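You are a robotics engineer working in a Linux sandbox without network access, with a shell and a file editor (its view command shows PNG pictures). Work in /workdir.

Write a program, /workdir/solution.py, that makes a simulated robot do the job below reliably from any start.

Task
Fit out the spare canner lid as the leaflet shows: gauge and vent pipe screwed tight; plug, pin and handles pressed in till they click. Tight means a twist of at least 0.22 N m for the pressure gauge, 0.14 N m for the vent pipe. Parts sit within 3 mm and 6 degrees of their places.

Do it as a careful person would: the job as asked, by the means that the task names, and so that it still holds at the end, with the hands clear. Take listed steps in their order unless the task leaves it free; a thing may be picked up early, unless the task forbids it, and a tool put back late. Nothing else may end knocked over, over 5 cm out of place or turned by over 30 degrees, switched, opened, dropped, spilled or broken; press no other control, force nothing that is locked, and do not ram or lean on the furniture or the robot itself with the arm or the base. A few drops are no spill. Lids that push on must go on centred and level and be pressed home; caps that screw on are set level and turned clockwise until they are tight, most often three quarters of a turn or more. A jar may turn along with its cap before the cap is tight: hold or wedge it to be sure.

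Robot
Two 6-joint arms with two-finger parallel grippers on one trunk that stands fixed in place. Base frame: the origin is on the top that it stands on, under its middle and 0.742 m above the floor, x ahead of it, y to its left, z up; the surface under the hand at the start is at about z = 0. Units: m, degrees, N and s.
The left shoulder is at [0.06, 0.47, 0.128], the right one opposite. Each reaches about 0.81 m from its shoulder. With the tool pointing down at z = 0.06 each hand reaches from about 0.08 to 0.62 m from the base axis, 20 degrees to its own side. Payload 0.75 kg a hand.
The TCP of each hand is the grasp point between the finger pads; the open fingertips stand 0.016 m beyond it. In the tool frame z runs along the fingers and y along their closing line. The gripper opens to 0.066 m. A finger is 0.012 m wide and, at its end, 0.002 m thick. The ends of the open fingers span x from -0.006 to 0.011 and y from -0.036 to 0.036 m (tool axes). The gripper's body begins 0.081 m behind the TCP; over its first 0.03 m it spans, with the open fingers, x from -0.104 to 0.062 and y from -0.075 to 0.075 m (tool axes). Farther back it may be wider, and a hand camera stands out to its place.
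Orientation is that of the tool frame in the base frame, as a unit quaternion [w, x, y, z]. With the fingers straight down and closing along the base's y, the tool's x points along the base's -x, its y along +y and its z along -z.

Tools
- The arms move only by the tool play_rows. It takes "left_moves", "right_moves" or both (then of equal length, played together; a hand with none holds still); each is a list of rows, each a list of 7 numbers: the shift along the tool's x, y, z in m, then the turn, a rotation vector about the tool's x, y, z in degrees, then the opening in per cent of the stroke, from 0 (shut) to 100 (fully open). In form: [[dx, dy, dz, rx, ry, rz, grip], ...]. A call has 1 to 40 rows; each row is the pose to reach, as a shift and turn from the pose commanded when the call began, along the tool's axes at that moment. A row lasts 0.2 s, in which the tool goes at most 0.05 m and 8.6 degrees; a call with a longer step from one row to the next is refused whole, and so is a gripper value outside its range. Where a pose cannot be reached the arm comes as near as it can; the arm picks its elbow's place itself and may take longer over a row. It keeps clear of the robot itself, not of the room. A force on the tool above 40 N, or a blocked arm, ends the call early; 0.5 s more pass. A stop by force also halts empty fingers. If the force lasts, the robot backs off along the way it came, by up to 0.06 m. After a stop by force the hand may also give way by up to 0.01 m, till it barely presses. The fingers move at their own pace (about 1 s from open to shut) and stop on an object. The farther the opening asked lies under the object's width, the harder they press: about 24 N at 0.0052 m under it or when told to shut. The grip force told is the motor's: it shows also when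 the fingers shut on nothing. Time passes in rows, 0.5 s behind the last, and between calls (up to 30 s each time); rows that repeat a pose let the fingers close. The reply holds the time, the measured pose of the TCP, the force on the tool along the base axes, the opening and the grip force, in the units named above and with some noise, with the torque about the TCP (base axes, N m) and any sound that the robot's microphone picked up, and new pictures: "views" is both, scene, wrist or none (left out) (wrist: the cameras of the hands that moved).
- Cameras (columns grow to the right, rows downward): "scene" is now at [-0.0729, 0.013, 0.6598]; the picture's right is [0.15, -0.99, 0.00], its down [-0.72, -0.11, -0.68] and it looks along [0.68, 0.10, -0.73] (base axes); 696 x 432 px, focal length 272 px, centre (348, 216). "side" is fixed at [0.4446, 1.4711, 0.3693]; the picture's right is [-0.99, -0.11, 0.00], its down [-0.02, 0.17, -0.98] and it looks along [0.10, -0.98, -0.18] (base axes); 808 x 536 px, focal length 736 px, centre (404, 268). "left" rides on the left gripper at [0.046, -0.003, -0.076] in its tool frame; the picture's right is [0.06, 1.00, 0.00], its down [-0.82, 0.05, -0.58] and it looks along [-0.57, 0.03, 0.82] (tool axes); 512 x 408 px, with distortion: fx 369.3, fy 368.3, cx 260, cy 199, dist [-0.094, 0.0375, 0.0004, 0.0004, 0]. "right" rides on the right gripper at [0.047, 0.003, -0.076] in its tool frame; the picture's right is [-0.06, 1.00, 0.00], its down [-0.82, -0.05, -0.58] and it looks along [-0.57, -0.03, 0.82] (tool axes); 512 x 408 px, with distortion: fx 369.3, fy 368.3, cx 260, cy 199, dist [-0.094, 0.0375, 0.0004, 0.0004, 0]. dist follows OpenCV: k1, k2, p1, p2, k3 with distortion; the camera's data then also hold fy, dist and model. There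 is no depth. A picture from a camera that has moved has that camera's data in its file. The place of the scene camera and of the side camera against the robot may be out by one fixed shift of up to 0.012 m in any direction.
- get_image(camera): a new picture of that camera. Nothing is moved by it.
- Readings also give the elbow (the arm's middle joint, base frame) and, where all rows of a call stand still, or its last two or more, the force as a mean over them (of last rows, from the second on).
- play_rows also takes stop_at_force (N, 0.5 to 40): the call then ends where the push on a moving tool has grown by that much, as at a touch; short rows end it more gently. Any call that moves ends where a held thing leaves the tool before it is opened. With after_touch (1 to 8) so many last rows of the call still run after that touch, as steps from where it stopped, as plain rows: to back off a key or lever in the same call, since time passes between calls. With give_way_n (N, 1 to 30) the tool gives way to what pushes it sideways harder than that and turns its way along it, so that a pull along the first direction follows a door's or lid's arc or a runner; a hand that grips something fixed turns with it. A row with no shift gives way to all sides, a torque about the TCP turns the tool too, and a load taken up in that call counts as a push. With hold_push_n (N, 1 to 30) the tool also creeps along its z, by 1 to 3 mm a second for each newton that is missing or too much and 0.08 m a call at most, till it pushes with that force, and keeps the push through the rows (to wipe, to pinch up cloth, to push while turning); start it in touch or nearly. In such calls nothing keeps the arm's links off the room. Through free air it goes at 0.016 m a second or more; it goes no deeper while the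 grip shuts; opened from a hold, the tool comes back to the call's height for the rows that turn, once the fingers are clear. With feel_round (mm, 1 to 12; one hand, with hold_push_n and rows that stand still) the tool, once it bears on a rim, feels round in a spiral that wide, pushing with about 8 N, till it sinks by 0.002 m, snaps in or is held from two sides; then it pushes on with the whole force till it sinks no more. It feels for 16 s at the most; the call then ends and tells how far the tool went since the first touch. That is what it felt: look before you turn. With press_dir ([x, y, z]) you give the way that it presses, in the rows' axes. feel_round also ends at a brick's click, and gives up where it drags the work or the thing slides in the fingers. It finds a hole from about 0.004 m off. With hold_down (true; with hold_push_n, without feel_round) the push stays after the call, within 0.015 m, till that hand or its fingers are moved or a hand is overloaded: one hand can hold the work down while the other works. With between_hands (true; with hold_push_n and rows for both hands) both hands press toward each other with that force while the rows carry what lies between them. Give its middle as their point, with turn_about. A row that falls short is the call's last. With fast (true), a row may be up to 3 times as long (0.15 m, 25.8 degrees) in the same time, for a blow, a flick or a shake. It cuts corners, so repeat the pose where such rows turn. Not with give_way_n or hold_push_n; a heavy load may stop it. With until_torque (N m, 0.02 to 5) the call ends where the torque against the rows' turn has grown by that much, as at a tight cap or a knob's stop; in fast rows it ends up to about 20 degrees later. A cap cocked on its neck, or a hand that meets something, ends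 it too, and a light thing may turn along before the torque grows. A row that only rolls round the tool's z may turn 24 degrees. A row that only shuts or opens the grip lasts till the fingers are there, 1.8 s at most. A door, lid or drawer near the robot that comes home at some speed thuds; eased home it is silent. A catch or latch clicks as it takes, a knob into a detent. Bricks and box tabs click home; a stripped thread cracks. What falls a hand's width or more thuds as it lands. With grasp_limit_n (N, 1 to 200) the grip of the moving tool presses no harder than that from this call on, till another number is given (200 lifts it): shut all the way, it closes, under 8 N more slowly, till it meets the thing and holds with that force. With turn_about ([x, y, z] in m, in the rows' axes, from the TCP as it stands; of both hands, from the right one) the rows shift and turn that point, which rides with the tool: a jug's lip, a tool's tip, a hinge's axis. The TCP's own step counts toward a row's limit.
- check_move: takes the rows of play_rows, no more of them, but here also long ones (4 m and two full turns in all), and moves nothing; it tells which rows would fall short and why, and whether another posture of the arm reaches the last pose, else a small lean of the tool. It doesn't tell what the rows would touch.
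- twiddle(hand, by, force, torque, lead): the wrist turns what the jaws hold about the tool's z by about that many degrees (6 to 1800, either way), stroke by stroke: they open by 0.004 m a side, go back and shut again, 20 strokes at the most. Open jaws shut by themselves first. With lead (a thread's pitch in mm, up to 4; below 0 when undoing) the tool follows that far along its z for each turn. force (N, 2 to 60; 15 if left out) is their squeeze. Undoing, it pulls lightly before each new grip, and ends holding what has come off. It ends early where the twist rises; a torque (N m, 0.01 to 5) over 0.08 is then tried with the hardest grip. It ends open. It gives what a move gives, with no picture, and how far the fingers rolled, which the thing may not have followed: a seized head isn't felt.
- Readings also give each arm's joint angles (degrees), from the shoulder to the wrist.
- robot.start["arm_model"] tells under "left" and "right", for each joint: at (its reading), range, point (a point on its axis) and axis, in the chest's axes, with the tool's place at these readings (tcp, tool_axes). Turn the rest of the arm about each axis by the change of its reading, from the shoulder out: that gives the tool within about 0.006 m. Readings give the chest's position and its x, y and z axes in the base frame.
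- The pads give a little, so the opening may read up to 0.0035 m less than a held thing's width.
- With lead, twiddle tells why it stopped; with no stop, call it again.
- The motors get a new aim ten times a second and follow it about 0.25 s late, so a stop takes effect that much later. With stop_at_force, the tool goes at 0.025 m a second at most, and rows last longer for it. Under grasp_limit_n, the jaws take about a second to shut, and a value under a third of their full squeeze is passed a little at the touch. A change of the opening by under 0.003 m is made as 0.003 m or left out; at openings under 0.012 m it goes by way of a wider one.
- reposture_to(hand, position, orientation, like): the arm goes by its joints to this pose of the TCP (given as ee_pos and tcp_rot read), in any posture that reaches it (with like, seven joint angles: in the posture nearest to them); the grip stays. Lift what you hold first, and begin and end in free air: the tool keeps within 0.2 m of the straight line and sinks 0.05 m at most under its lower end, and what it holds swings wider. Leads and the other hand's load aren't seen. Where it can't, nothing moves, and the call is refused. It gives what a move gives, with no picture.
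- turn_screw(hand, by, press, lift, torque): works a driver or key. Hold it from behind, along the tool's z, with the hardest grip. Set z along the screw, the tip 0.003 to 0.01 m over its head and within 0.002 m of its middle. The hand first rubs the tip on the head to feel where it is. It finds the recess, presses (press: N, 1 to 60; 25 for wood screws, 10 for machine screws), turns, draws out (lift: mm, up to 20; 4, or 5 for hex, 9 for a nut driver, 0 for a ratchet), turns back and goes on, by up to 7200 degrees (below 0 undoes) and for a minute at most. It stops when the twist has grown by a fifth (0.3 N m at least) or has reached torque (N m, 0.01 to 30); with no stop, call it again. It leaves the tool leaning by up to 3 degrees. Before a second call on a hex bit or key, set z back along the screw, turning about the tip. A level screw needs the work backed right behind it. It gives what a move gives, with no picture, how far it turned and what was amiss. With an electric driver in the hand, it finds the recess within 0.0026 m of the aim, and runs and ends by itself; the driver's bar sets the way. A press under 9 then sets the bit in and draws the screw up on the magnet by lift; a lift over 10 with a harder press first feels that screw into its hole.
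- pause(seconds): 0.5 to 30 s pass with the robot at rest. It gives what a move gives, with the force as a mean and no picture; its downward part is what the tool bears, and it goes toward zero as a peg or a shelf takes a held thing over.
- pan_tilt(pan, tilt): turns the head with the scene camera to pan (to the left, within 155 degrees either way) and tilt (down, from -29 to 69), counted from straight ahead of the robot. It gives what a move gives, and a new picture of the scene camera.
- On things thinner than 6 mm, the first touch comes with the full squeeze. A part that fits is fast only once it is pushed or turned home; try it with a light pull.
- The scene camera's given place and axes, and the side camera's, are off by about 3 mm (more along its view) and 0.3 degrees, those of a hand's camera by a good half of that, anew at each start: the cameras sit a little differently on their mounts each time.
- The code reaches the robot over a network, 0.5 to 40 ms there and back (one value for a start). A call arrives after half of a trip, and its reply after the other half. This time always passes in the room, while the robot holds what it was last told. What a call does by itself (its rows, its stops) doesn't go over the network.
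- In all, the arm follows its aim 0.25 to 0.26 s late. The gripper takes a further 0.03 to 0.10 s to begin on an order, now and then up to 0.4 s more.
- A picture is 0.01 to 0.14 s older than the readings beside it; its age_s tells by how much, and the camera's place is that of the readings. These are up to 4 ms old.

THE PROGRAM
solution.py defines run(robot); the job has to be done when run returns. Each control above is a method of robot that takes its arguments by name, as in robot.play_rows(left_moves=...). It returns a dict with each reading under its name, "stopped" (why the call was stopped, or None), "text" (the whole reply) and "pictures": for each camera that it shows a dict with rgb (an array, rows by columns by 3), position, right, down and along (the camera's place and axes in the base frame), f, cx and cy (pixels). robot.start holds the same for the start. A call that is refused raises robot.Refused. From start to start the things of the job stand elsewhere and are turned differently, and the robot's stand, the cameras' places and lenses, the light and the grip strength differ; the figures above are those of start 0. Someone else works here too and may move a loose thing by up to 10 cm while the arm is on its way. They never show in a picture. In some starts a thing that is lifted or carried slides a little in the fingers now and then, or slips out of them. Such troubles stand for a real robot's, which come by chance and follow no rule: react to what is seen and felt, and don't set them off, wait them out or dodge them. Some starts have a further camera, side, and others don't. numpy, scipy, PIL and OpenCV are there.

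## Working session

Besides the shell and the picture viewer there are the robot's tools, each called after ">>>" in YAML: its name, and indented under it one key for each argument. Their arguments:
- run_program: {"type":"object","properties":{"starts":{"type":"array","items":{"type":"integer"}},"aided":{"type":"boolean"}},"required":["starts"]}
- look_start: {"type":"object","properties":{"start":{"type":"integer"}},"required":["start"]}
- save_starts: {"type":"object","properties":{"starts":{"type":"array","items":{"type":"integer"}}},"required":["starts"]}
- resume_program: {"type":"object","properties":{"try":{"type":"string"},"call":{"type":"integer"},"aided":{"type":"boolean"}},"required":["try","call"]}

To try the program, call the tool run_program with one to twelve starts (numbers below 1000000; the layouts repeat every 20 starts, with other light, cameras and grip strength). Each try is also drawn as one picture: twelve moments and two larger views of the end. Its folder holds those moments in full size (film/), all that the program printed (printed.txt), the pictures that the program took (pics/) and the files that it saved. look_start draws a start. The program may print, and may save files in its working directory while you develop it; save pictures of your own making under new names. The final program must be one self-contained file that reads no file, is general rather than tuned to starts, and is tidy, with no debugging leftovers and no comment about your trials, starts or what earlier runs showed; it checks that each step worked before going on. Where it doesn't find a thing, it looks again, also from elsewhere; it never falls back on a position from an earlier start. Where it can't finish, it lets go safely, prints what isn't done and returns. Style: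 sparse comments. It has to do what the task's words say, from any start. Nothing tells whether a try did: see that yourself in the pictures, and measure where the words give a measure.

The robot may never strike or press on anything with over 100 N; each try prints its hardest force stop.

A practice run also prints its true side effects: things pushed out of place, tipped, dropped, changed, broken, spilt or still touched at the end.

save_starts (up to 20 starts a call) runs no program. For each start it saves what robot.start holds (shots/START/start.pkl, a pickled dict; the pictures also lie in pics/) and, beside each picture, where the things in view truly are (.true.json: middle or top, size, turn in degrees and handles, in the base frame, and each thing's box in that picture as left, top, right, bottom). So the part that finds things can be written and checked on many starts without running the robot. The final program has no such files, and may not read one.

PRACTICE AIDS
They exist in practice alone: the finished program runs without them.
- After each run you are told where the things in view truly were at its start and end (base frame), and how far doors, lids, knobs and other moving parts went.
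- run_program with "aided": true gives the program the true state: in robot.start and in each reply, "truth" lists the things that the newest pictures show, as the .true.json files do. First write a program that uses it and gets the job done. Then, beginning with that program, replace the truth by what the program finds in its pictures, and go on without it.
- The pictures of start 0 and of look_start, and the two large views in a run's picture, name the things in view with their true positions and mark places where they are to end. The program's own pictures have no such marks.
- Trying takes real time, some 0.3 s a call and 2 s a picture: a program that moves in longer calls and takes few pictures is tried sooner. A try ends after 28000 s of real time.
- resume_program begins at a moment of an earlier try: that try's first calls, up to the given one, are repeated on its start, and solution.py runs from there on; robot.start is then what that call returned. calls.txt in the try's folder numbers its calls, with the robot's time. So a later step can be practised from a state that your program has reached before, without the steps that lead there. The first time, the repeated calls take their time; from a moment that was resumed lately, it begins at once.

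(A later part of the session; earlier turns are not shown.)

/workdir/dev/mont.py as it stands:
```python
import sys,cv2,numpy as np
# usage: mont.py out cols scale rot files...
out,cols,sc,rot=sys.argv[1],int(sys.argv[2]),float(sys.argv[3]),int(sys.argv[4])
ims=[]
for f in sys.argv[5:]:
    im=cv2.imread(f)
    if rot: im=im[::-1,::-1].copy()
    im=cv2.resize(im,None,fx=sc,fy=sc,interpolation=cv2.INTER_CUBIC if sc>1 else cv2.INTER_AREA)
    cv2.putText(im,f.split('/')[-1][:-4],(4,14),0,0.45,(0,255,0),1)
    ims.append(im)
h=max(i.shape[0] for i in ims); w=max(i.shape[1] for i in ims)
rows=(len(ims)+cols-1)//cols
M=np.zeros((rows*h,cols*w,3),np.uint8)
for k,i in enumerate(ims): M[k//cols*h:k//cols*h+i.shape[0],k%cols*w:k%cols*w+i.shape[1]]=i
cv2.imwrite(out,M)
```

View /workdir/view/a.png

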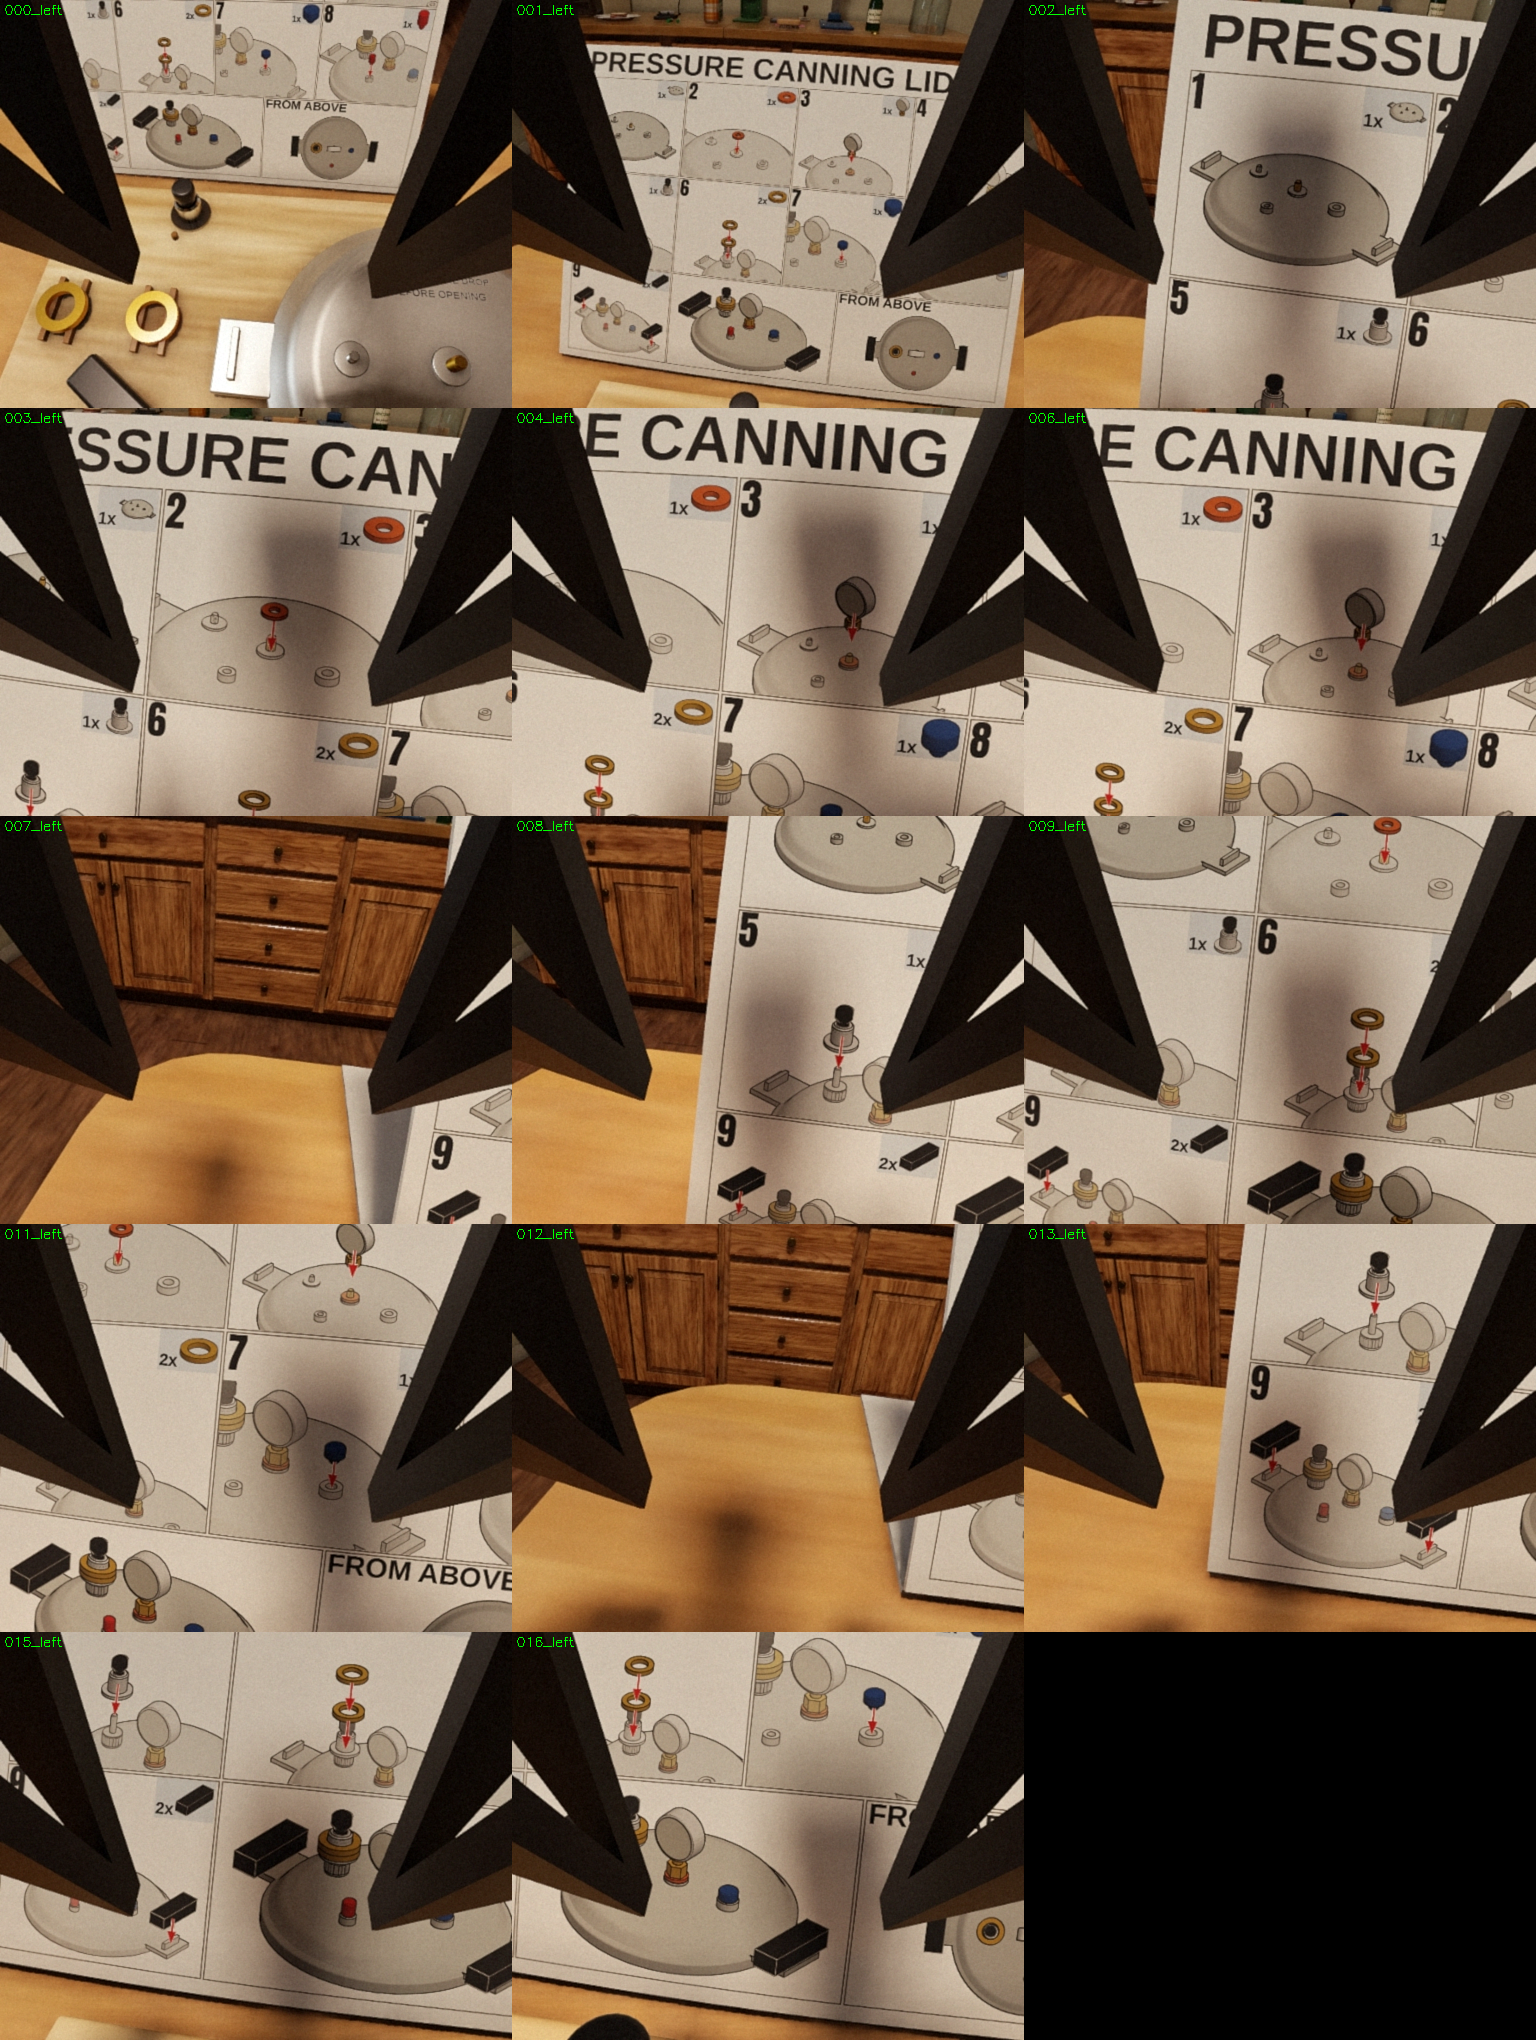

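```bash
cd /workdir; which gcc g++ cc clang rustc go; python3 -c "import numba" ; ls $(python3 -c "import numpy,os;print(os.path.dirname(os.path.dirname(numpy.__file__)))"); lscpu | grep -E "Model name|Flags" | cut -c1-900
cat > dev/lib0.py <<'E'
import numpy as np, cv2, pickle, time
from scipy.spatial.transform import Rotation as Rot

def quat_R(q):
    return Rot.from_quat([q[1], q[2], q[3], q[0]]).as_matrix()
def rv(v):
    return Rot.from_rotvec(np.radians(v)).as_matrix()
def rvec(R):
    return np.degrees(Rot.from_matrix(R).as_rotvec())
DOWN = np.diag([-1., 1., -1.])
def pose_R(yaw=0, pitch=0, roll=0):
    return rv([0,0,yaw]) @ rv([0,-pitch,0]) @ DOWN @ rv([0,0,roll])
LOG=[]
def save():
    pickle.dump(LOG,open('log.pkl','wb'))
class Arm:
    def __init__(s, robot, name):
        s.robot=robot; s.name=name; s.r=robot.start
        s.p, s.R = s.meas(); s.grip=100
    def meas(s):
        return np.array(s.r[s.name+'_ee_pos']), quat_R(s.r[s.name+'_tcp_rot'])
    def rows(s,p,R,grip,step=0.04,astep=8,hold=0):
        d=s.R.T@(np.array(p)-s.p); w=rvec(s.R.T@R)
        n=max(1,int(np.ceil(max(np.linalg.norm(d)/step,np.linalg.norm(w)/astep))))
        rows=[[*map(float,d*k/n),*map(float,w*k/n),grip] for k in range(1,n+1)]
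        return rows+[rows[-1]]*hold
    def go(s,p,R=None,grip=None,step=0.04,hold=1,tag='',**kw):
        if R is None: R=s.R
        if grip is not None: s.grip=grip
        rows=s.rows(p,R,s.grip,step=step,hold=hold)
        s.r=s.robot.play_rows(**{s.name+'_moves':rows},**kw)
        s.p=np.array(p,float); s.R=R
        mp,mR=s.meas()
        print(s.name,tag,'t',s.r['time_s'],'cmd',s.p.round(4),'err mm',((mp-s.p)*1000).round(1),'deg',rvec(mR@R.T).round(1),'F',s.r[s.name+'_contact_force'],s.r['stopped'])
        LOG.append(dict(arm=s.name,tag=tag,p=s.p,R=R,r=s.r))
        if np.linalg.norm(mp-s.p)>0.018 or s.r['stopped'] or np.linalg.norm(rvec(mR@R.T))>4:
            print(s.r['text'].split('time_s')[0], s.r['text'].split('chest axes')[-1]); s.p,s.R=mp,mR
        return s.r
    def look(s,pt,yaw,pitch,d,tag='',grip=None):
        R=pose_R(yaw,pitch)
        along=R@np.array([-0.57,0,0.82]); cam=np.array(pt)-along*d
        return s.go(cam-R@np.array([0.046,0,-0.076]),R,views='wrist',tag=tag,grip=grip)
E
cat dev/lib0.py > solution.py; cat >> solution.py <<'E'

def run(robot):
    L=Arm(robot,'left'); Rr=Arm(robot,'right')
    LOG.append(dict(arm=None,tag='start',r=robot.start))
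    tr={}
    for t in robot.start['truth']: tr.setdefault(t['name'],[]).append(np.array(t['centre']))
    lid=tr['spare canner lid'][0]
    Rr.go([0.3,-0.42,0.28])
    for yaw,pitch,d,off in [(0,-20,0.28,0),(-40,-10,0.2,0),(-90,-30,0.22,0),(-90,10,0.16,0),(-90,30,0.16,0),(-50,30,0.16,0),(-140,0,0.17,0),(-90,0,0.15,0.08),(-90,0,0.15,0.15),(-30,25,0.15,0.15),(-130,25,0.15,0.15)]:
        L.look(lid+[0,off,0.015],yaw,pitch,d,'lid')
    for n,k in [('regulator weight',0),('weight ring',0),('lid handle',0),('vent pipe',0)]:
        L.go(L.p*[1,1,0]+[0,0,0.15])
        for yaw,pitch,d in [(0,-15,0.14),(-60,15,0.14)] :
            L.look(tr[n][k]+[0,0,0.01],yaw,pitch,d,n)
    L.go([0.3,0.42,0.28],pose_R())
    for yaw,pitch,d,off in [(40,-10,0.2,0),(90,-30,0.22,0),(90,30,0.16,0),(90,0,0.15,-0.07),(90,0,0.15,-0.15),(30,25,0.15,-0.15)]:
        Rr.look(lid+[0,off,0.015],yaw,pitch,d,'lid')
    for n,k in [('pressure gauge',0),('safety plug',0),('gauge washer',0),('lock pin',0)]:
        Rr.go(Rr.p*[1,1,0]+[0,0,0.15])
        for yaw,pitch,d in [(0,-15,0.13),(-40,15,0.13),(50,25,0.13)]:
            Rr.look(tr[n][k]+[0,0,0.01],yaw,pitch,d,n)
    save()
E
```

```text
OpenGL
PIL
__pycache__
absl
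absl_py-2.2.2.dist-info
etils
etils-1.12.0.dist-info
fsspec
fsspec-2024.12.0.dist-info
glfw
glfw-2.10.0.dist-info
importlib_resources
importlib_resources-6.4.4.dist-info
mujoco
mujoco-3.10.0.dist-info
mujoco.libs
numpy
numpy-2.3.5.dist-info
numpy.libs
pillow-12.3.0.dist-info
pillow.libs
pyopengl-3.1.10.dist-info
scipy
scipy-1.16.1.dist-info
scipy.libs
typing_extensions-4.15.0.dist-info
typing_extensions.py
zipp
zipp-3.21.0.dist-infowhich: no gcc in (/usr/local/sbin:/usr/local/bin:/usr/sbin:/usr/bin:/sbin:/bin)
which: no g++ in (/usr/local/sbin:/usr/local/bin:/usr/sbin:/usr/bin:/sbin:/bin)
which: no cc in (/usr/local/sbin:/usr/local/bin:/usr/sbin:/usr/bin:/sbin:/bin)
which: no clang in (/usr/local/sbin:/usr/local/bin:/usr/sbin:/usr/bin:/sbin:/bin)
which: no rustc in (/usr/local/sbin:/usr/local/bin:/usr/sbin:/usr/bin:/sbin:/bin)
which: no go in (/usr/local/sbin:/usr/local/bin:/usr/sbin:/usr/bin:/sbin:/bin)
Traceback (most recent call last):
  File "<string>", line 1, in <module>
    import numba
ModuleNotFoundError: No module named 'numba'
bash: lscpu: command not found
```

>>> run_program:
  starts: [0]
  aided: true

```text
start 0: the program ran to its end; ended at 100 s after 47 calls; force stops 0; side effects: none; picture: runs/004_start0/film.png
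truly, at the start (base frame, m): gauge washer middle [0.445, -0.315, 0.022], turned -90.0 degrees; regulator weight middle [0.483, 0.219, 0.037], turned 171.0 degrees; weight ring middle [0.37, 0.23, 0.024], turned -90.0 degrees; weight ring middle [0.37, 0.315, 0.024], turned -90.0 degrees; pressure gauge middle [0.514, -0.273, 0.023], turned -19.0 degrees; vent pipe middle [0.196, 0.298, 0.026], turned -145.0 degrees; safety plug middle [0.543, -0.19, 0.01], turned -31.0 degrees; lock pin middle [0.438, -0.403, 0.007], turned -169.0 degrees; lid handle middle [0.298, 0.24, 0.023], turned -31.0 degrees; lid handle middle [0.226, -0.272, 0.023], turned 142.0 degrees; spare canner lid middle [0.345, -0.005, 0.042], turned -90.0 degrees; canner board middle [0.355, -0.005, 0.016], turned -90.0 degrees; canner leaflet middle [0.632, 0.2, 0.133], turned -91.0 degrees
truly, at the end (base frame, m): gauge washer middle [0.445, -0.315, 0.022], turned -90.0 degrees; regulator weight middle [0.483, 0.219, 0.037], turned 171.0 degrees; weight ring middle [0.37, 0.23, 0.024], turned -90.0 degrees; weight ring middle [0.37, 0.315, 0.024], turned -90.0 degrees; pressure gauge middle [0.518, -0.284, 0.023], turned -58.0 degrees; vent pipe middle [0.133, 0.287, 0.01], turned -70.0 degrees; safety plug middle [0.543, -0.19, 0.01], turned -31.0 degrees; lock pin middle [0.438, -0.403, 0.007], turned -169.0 degrees; lid handle middle [0.298, 0.24, 0.023], turned -31.0 degrees; lid handle middle [0.226, -0.272, 0.023], turned 142.0 degrees; spare canner lid middle [0.345, -0.005, 0.042], turned -90.0 degrees; canner board middle [0.355, -0.005, 0.016], turned -90.0 degrees; canner leaflet middle [0.632, 0.2, 0.133], turned -91.0 degrees
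tilt: [8.5, 46.8]
right lid t 58.8 cmd [ 0.345  -0.0717  0.0822] err mm [-4.8  2.3 -5.3] deg [-0.6  0.7  1. ] F [4.8, 5.0, -1.7] None
right lid t 60.3 cmd [ 0.345  -0.1145  0.104 ] err mm [-4.1 -1.4 -0.8] deg [-0.2  0.5  0.8] F [-3.7, -4.9, -1.0] None
right lid t 61.5 cmd [ 0.345  -0.1945  0.104 ] err mm [-0.2  3.3 -6.5] deg [-0.4  0.7  0.3] F [4.7, 4.5, 1.0] None
right lid t 64.2 cmd [ 0.2968 -0.1828  0.0829] err mm [ 2.6  0.  -1.1] deg [-0.4  0.3  0.9] F [3.5, 3.4, 0.2] None
right  t 65.3 cmd [ 0.2968 -0.1828  0.15  ] err mm [-1.5 -3.2 -8.1] deg [-0.7  0.9  0.3] F [0.6, -0.8, -3.9] None
right pressure gauge t 67.5 cmd [ 0.4948 -0.273   0.0698] err mm [-0.7  3.9 -3.6] deg [0.5 0.7 1.2] F [-7.5, -3.9, -0.3] None
right pressure gauge t 69.6 cmd [ 0.4871 -0.2505  0.0553] err mm [ -1.1   3.6 -10.1] deg [0.1 1.3 0.9] F [7.3, 3.7, -0.8] None
right pressure gauge t 72.8 cmd [ 0.4893 -0.3024  0.0489] err mm [-1.1  6.6 -2.8] deg [0.4 0.6 1. ] F [2.2, 1.6, 0.3] None
right  t 74.1 cmd [ 0.4893 -0.3024  0.15  ] err mm [ -2.5   4.5 -12.8] deg [0.  1.9 1.4] F [-0.3, 0.5, -3.6] None
right safety plug t 76.4 cmd [ 0.5238 -0.19    0.0568] err mm [-0.7  3.2 -4.7] deg [0.  0.9 0.9] F [-9.3, -6.3, -0.8] None
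right safety plug t 78.5 cmd [ 0.5161 -0.1675  0.0423] err mm [ -1.    3.2 -11.8] deg [-0.3  1.2  1. ] F [9.1, 6.0, -1.2] None
right safety plug t 81.7 cmd [ 0.5183 -0.2194  0.0359] err mm [-2.2  6.6 -9. ] deg [0.3 1.1 0.6] F [5.9, 2.7, -1.6] None
right  t 83.0 cmd [ 0.5183 -0.2194  0.15  ] err mm [ -3.5   4.8 -17.6] deg [-0.4  1.9  1.5] F [0.0, -0.5, -3.3] None
 : [[1.0, 0.0, 0.0], [0.0, 1.0, 0.0], [0.0, 0.0, 1.0]]
head pan, tilt: [8.5, 46.8]
right gauge washer t 85.4 cmd [ 0.4258 -0.315   0.0688] err mm [ 5.9  1.7 16.7] deg [ 1.  -2.1 -0.1] F [0.4, 0.9, 2.8] None
right gauge washer t 87.5 cmd [ 0.4181 -0.2925  0.0543] err mm [6.7 1.5 7.9] deg [ 0.5 -1.  -0.7] F [4.9, 2.9, -0.7] None
right gauge washer t 90.6 cmd [ 0.4203 -0.3444  0.0479] err mm [ 1.4  3.7 12.1] deg [ 0.9 -1.2 -0.5] F [-3.7, 0.8, 0.8] None
right  t 92.0 cmd [ 0.4203 -0.3444  0.15  ] err mm [-3.1  1.6  4.1] deg [ 0.7 -0.2  0. ] F [1.0, 0.4, -3.3] None
right lock pin t 94.3 cmd [ 0.4188 -0.403   0.0538] err mm [-1.4  3.1 11.9] deg [ 1.  -1.3 -0.1] F [-5.8, -1.8, -0.3] None
right lock pin t 96.4 cmd [ 0.4111 -0.3805  0.0393] err mm [6.3 2.  9.5] deg [ 1.1 -1.  -0.4] F [6.0, 1.1, -1.2] None
right lock pin t 99.6 cmd [ 0.4133 -0.4324  0.0329] err mm [0.5 4.6 9.3] deg [ 1.3 -1.1 -0.7] F [-4.6, 0.9, 0.1] None
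```

```bash
cd /workdir; ls runs/004_start0; ls runs/004_start0/pics/*.png | tr '\n' ' ' | sed 's/runs.004_start0.pics.//g'; python3 dev/mont.py view/a.png 3 1 1 $(ls runs/004_start0/pics/*_left.png | sed -n 2,13p)
```

```text
calls.txt
film
film.png
log.pkl
pics
printed.txt
solution.py
000_left.png 000_right.png 000_scene.png 000_side.png 002_left.png 003_left.png 004_left.png 006_left.png 007_left.png 008_left.png 010_left.png 011_left.png 013_left.png 014_left.png 015_left.png 018_left.png 020_left.png 022_left.png 024_left.png 026_left.png 028_left.png 030_left.png 032_left.png 034_right.png 036_right.png 037_right.png 038_right.png 040_right.png 041_right.png 044_right.png 045_right.png 046_right.png 049_right.png 050_right.png 052_right.png 054_right.png 056_right.png 057_right.png 060_right.png 061_right.png 063_right.png 
```

View /workdir/view/a.png

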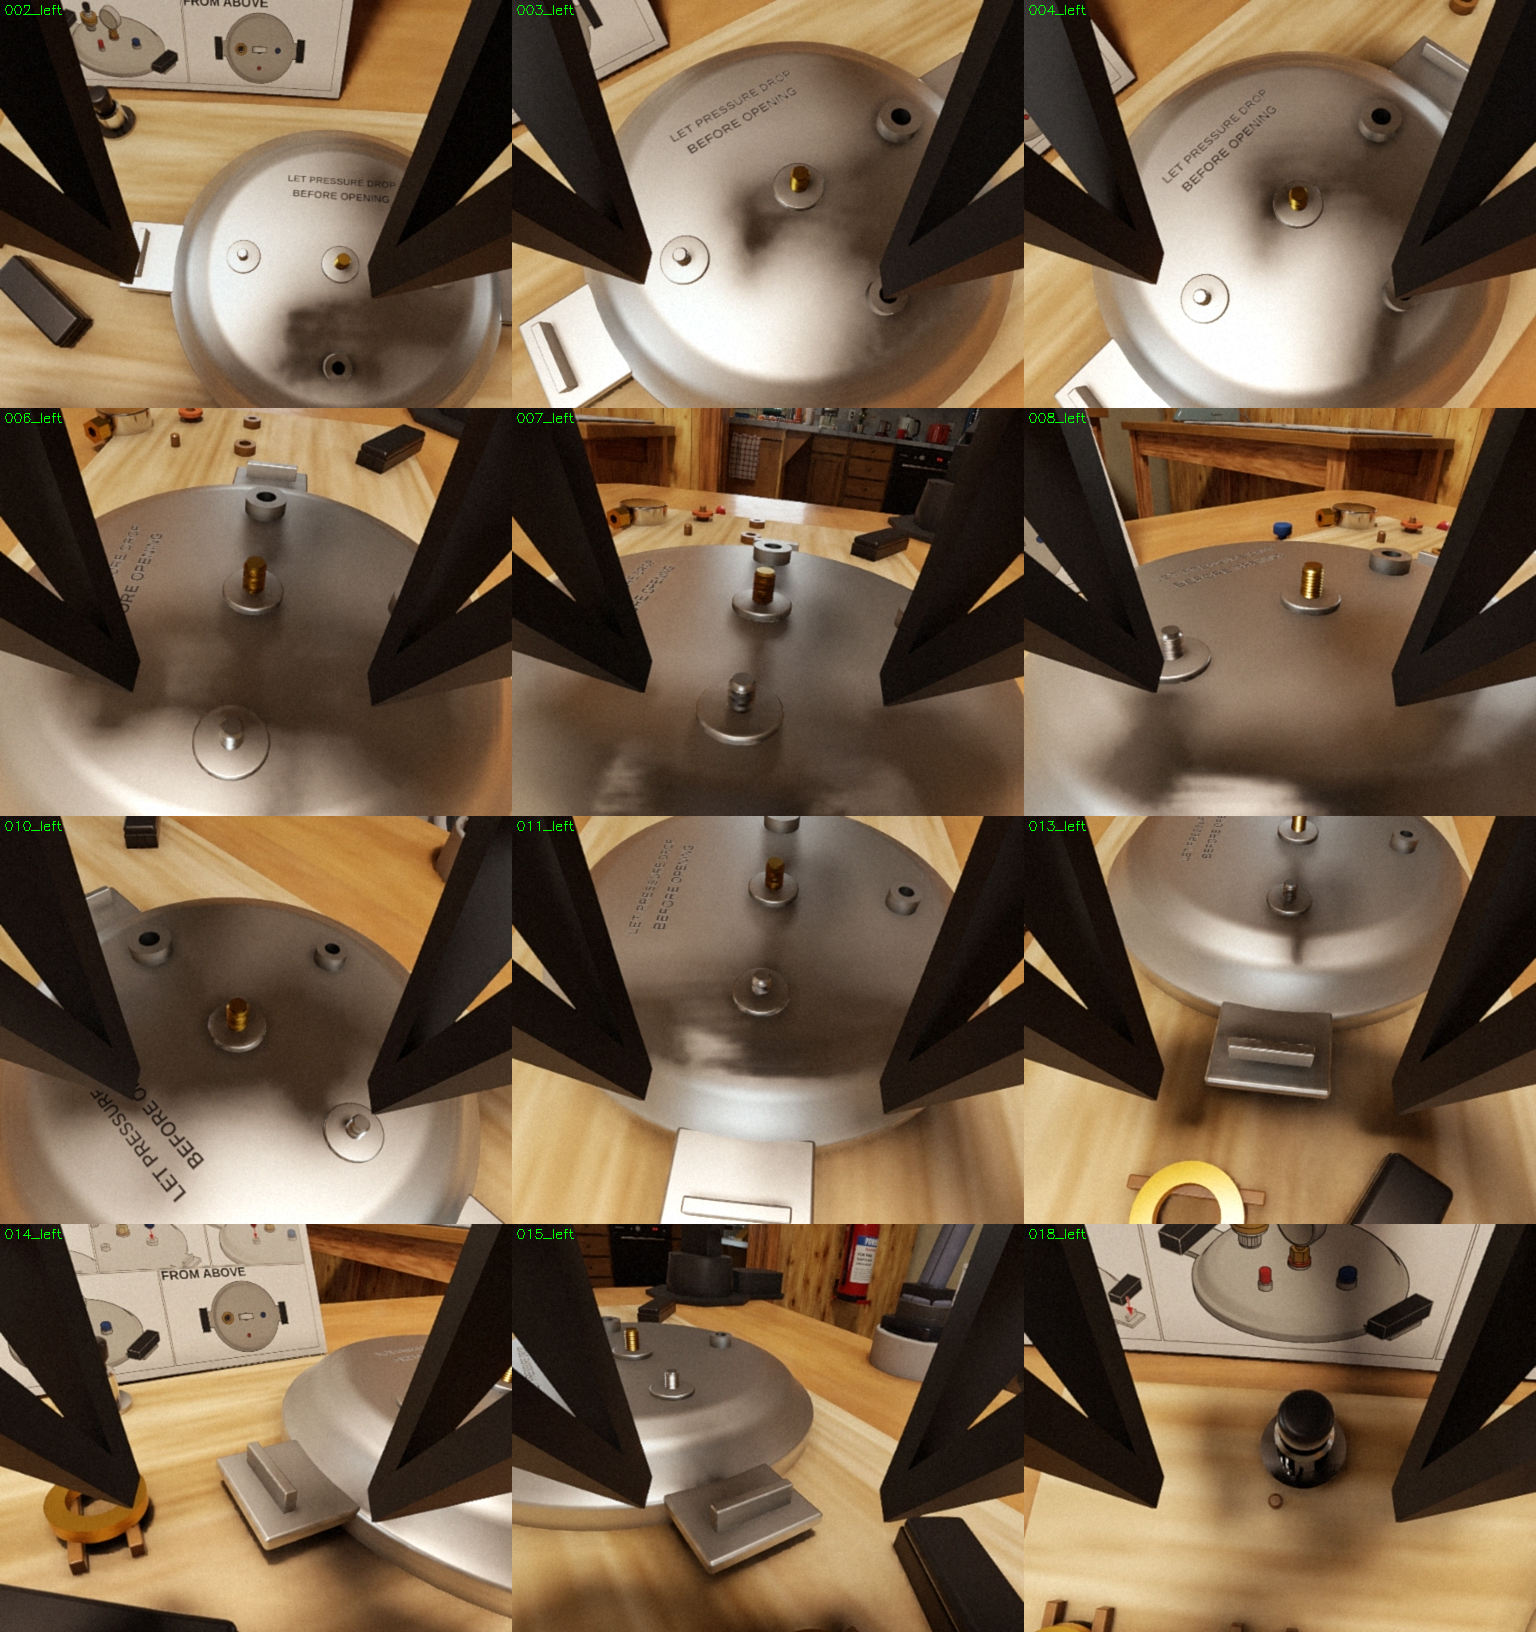

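```bash
cd /workdir; cat > dev/crop.py <<'E'
import sys,cv2,numpy as np
# usage: crop.py out cols scale half  file:x:y ...   (x,y in the 180-rotated picture)
out,cols,sc,hf=sys.argv[1],int(sys.argv[2]),float(sys.argv[3]),int(sys.argv[4])
ims=[]
for a in sys.argv[5:]:
    f,x,y=a.split(':'); x=int(x); y=int(y)
    im=cv2.imread(f)[::-1,::-1]
    im=cv2.copyMakeBorder(im,hf,hf,hf,hf,0)[y:y+2*hf,x:x+2*hf]
    im=cv2.resize(im,None,fx=sc,fy=sc,interpolation=cv2.INTER_CUBIC)
    cv2.putText(im,f.split('/')[-1][:-4],(4,14),0,0.45,(0,255,0),1)
    ims.append(im)
h,w=ims[0].shape[:2]
rows=(len(ims)+cols-1)//cols
M=np.zeros((rows*h,cols*w,3),np.uint8)
for k,i in enumerate(ims): M[k//cols*h:k//cols*h+h,k%cols*w:k%cols*w+w]=i
cv2.imwrite(out,M)
E
P=runs/004_start0/pics; python3 dev/crop.py view/a.png 5 1.5 100 $(for n in 020 022 024 026 028 030 032; do echo $P/${n}_left.png:265:225; done) $(for n in 041 044 045 046 049 050 052 054 056 057 060 061 063; do echo $P/${n}_right.png:256:215; done)
```

```text
(no output)
```

View /workdir/view/a.png

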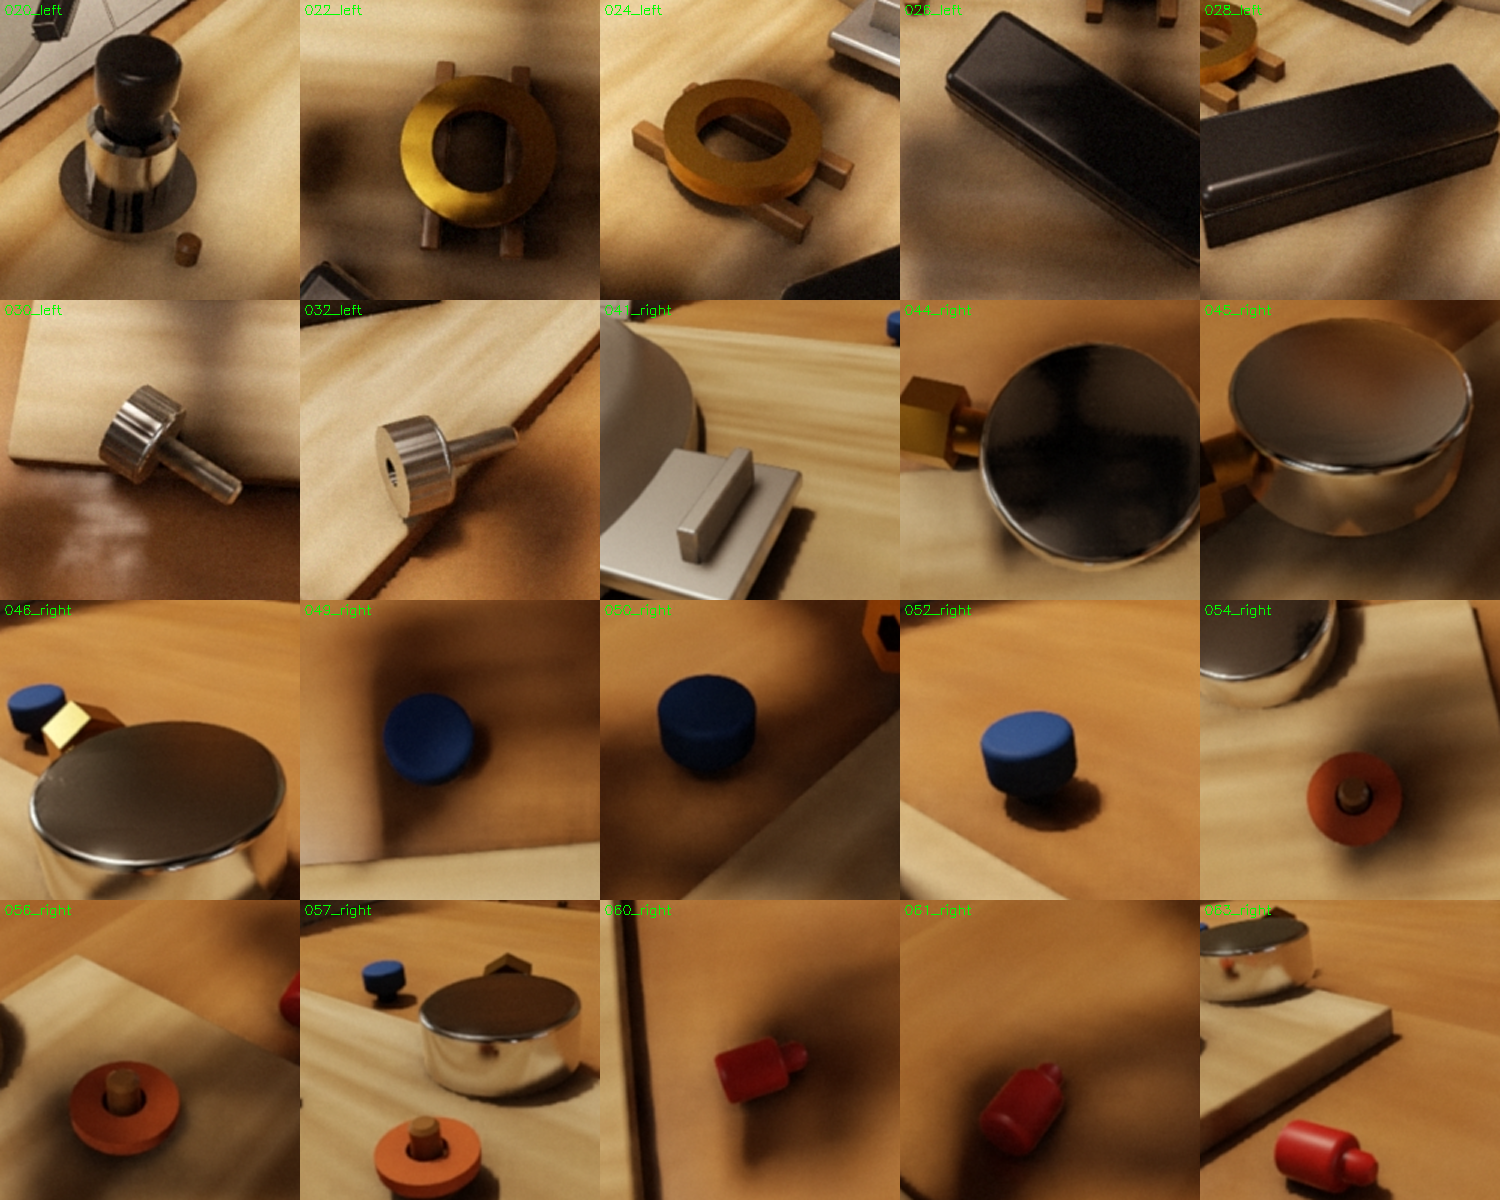

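```bash
cd /workdir; cat > dev/k2.py <<'E'
import sys; sys.path.insert(0,'dev')
from lib0 import *
np.set_printoptions(suppress=True,linewidth=200,precision=4)
log=pickle.load(open('runs/004_start0/log.pkl','rb'))
for side in ('left','right'):
    A=[];b=[];Rs=[]
    for e in log[1:]:
        r=e['r']; a=e['arm']
        if a==side and a in r.get('pictures',{}):
            mp=np.array(r[a+'_ee_pos']); mR=quat_R(r[a+'_tcp_rot'])
            c=r['pictures'][a]; Rc=np.array([c['right'],c['down'],c['along']]).T
            A.append(np.c_[mR,np.eye(3)]); b.append(c['position']-mp); Rs.append(mR.T@Rc)
    A=np.vstack(A); b=np.concatenate(b); x=np.linalg.lstsq(A,b,rcond=None)[0]
    print(side,x*1000,(A@x-b).std()*1000)
    Rm=Rot.from_matrix(Rs).mean().as_matrix(); print(Rm, np.std([rvec(R@Rm.T) for R in Rs],0))
import glob
for s in range(0,20,2):
    r=pickle.load(open(f'shots/{s}/start.pkl','rb'))
    o=[]
    for a in ('left','right'):
        mp=np.array(r[a+'_ee_pos']); mR=quat_R(r[a+'_tcp_rot'])
        c=r['pictures'][a]; Rc=np.array([c['right'],c['down'],c['along']]).T
        o+=[(mR.T@(c['position']-mp)*1000).round(1),rvec(mR.T@Rc).round(1),c['f'],c['cx'],c['cy'],c['dist'][:2]]
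    print(s,*o)
E
python3 dev/k2.py
python3 dev/mont.py view/a.png 4 0.75 1 $(for s in 1 2 4 5 6 7; do echo shots/$s/pics/000_left.png shots/$s/pics/000_right.png; done)
```

```text
left [ 46.4521  -2.8051 -76.045    0.1314   0.2676   1.4347] 0.15949113573775694
[[ 0.0597 -0.8172 -0.5732]
 [ 0.9982  0.0487  0.0344]
 [-0.0002 -0.5743  0.8187]] [0.0717 0.0487 0.0411]
right [ 46.3886   2.8045 -76.2367   0.7212  -0.3994   0.5881] 0.13515473103574246
[[-0.0604 -0.8169 -0.5737]
 [ 0.9982 -0.0499 -0.034 ]
 [-0.0009 -0.5747  0.8184]] [0.0715 0.0795 0.0563]
0 [ 46.5  -2.7 -77.5] [-28.1 -26.4  83.6] 369.3 260.0 199.0 [-0.094   0.0375] [ 45.8   2.4 -77.2] [-26.9 -28.5  90.3] 369.3 260.0 199.0 [-0.094   0.0375]
2 [ 46.8  -3.2 -77.3] [-28.1 -26.4  83.5] 369.3 260.0 199.0 [-0.094   0.0375] [ 47.    3.5 -76.7] [-26.9 -28.6  90.2] 369.3 260.0 199.0 [-0.094   0.0375]
4 [ 46.5  -2.6 -77.3] [-28.  -26.5  83.6] 369.3 260.0 199.0 [-0.094   0.0375] [ 46.    3.5 -76.7] [-26.9 -28.7  90.2] 369.3 260.0 199.0 [-0.094   0.0375]
6 [ 46.6  -2.5 -77.7] [-28.  -26.5  83.7] 369.3 260.0 199.0 [-0.094   0.0375] [ 45.7   3.2 -76.9] [-26.8 -28.5  90.3] 369.3 260.0 199.0 [-0.094   0.0375]
8 [ 46.4  -2.8 -77.2] [-28.  -26.4  83.6] 369.3 260.0 199.0 [-0.094   0.0375] [ 47.    2.4 -76.7] [-26.8 -28.4  90. ] 369.3 260.0 199.0 [-0.094   0.0375]
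10 [ 46.5  -2.9 -77.3] [-28.2 -26.4  83.6] 369.3 260.0 199.0 [-0.094   0.0375] [ 46.3   2.1 -76.7] [-26.9 -28.5  90.2] 369.3 260.0 199.0 [-0.094   0.0375]
12 [ 46.8  -2.4 -77.8] [-28.  -26.5  83.6] 369.3 260.0 199.0 [-0.094   0.0375] [ 45.7   3.2 -77.1] [-26.8 -28.6  90.3] 369.3 260.0 199.0 [-0.094   0.0375]
14 [ 46.8  -2.7 -77.9] [-28.  -26.5  83.6] 369.3 260.0 199.0 [-0.094   0.0375] [ 45.7   3.8 -76.9] [-26.8 -28.5  90.2] 369.3 260.0 199.0 [-0.094   0.0375]
16 [ 46.8  -3.  -77.4] [-28.1 -26.5  83.5] 369.3 260.0 199.0 [-0.094   0.0375] [ 47.2   3.  -76.9] [-26.9 -28.6  90.2] 369.3 260.0 199.0 [-0.094   0.0375]
18 [ 46.3  -2.6 -77.3] [-28.1 -26.5  83.6] 369.3 260.0 199.0 [-0.094   0.0375] [ 46.3   2.2 -76.9] [-26.9 -28.4  90.1] 369.3 260.0 199.0 [-0.094   0.0375]
```

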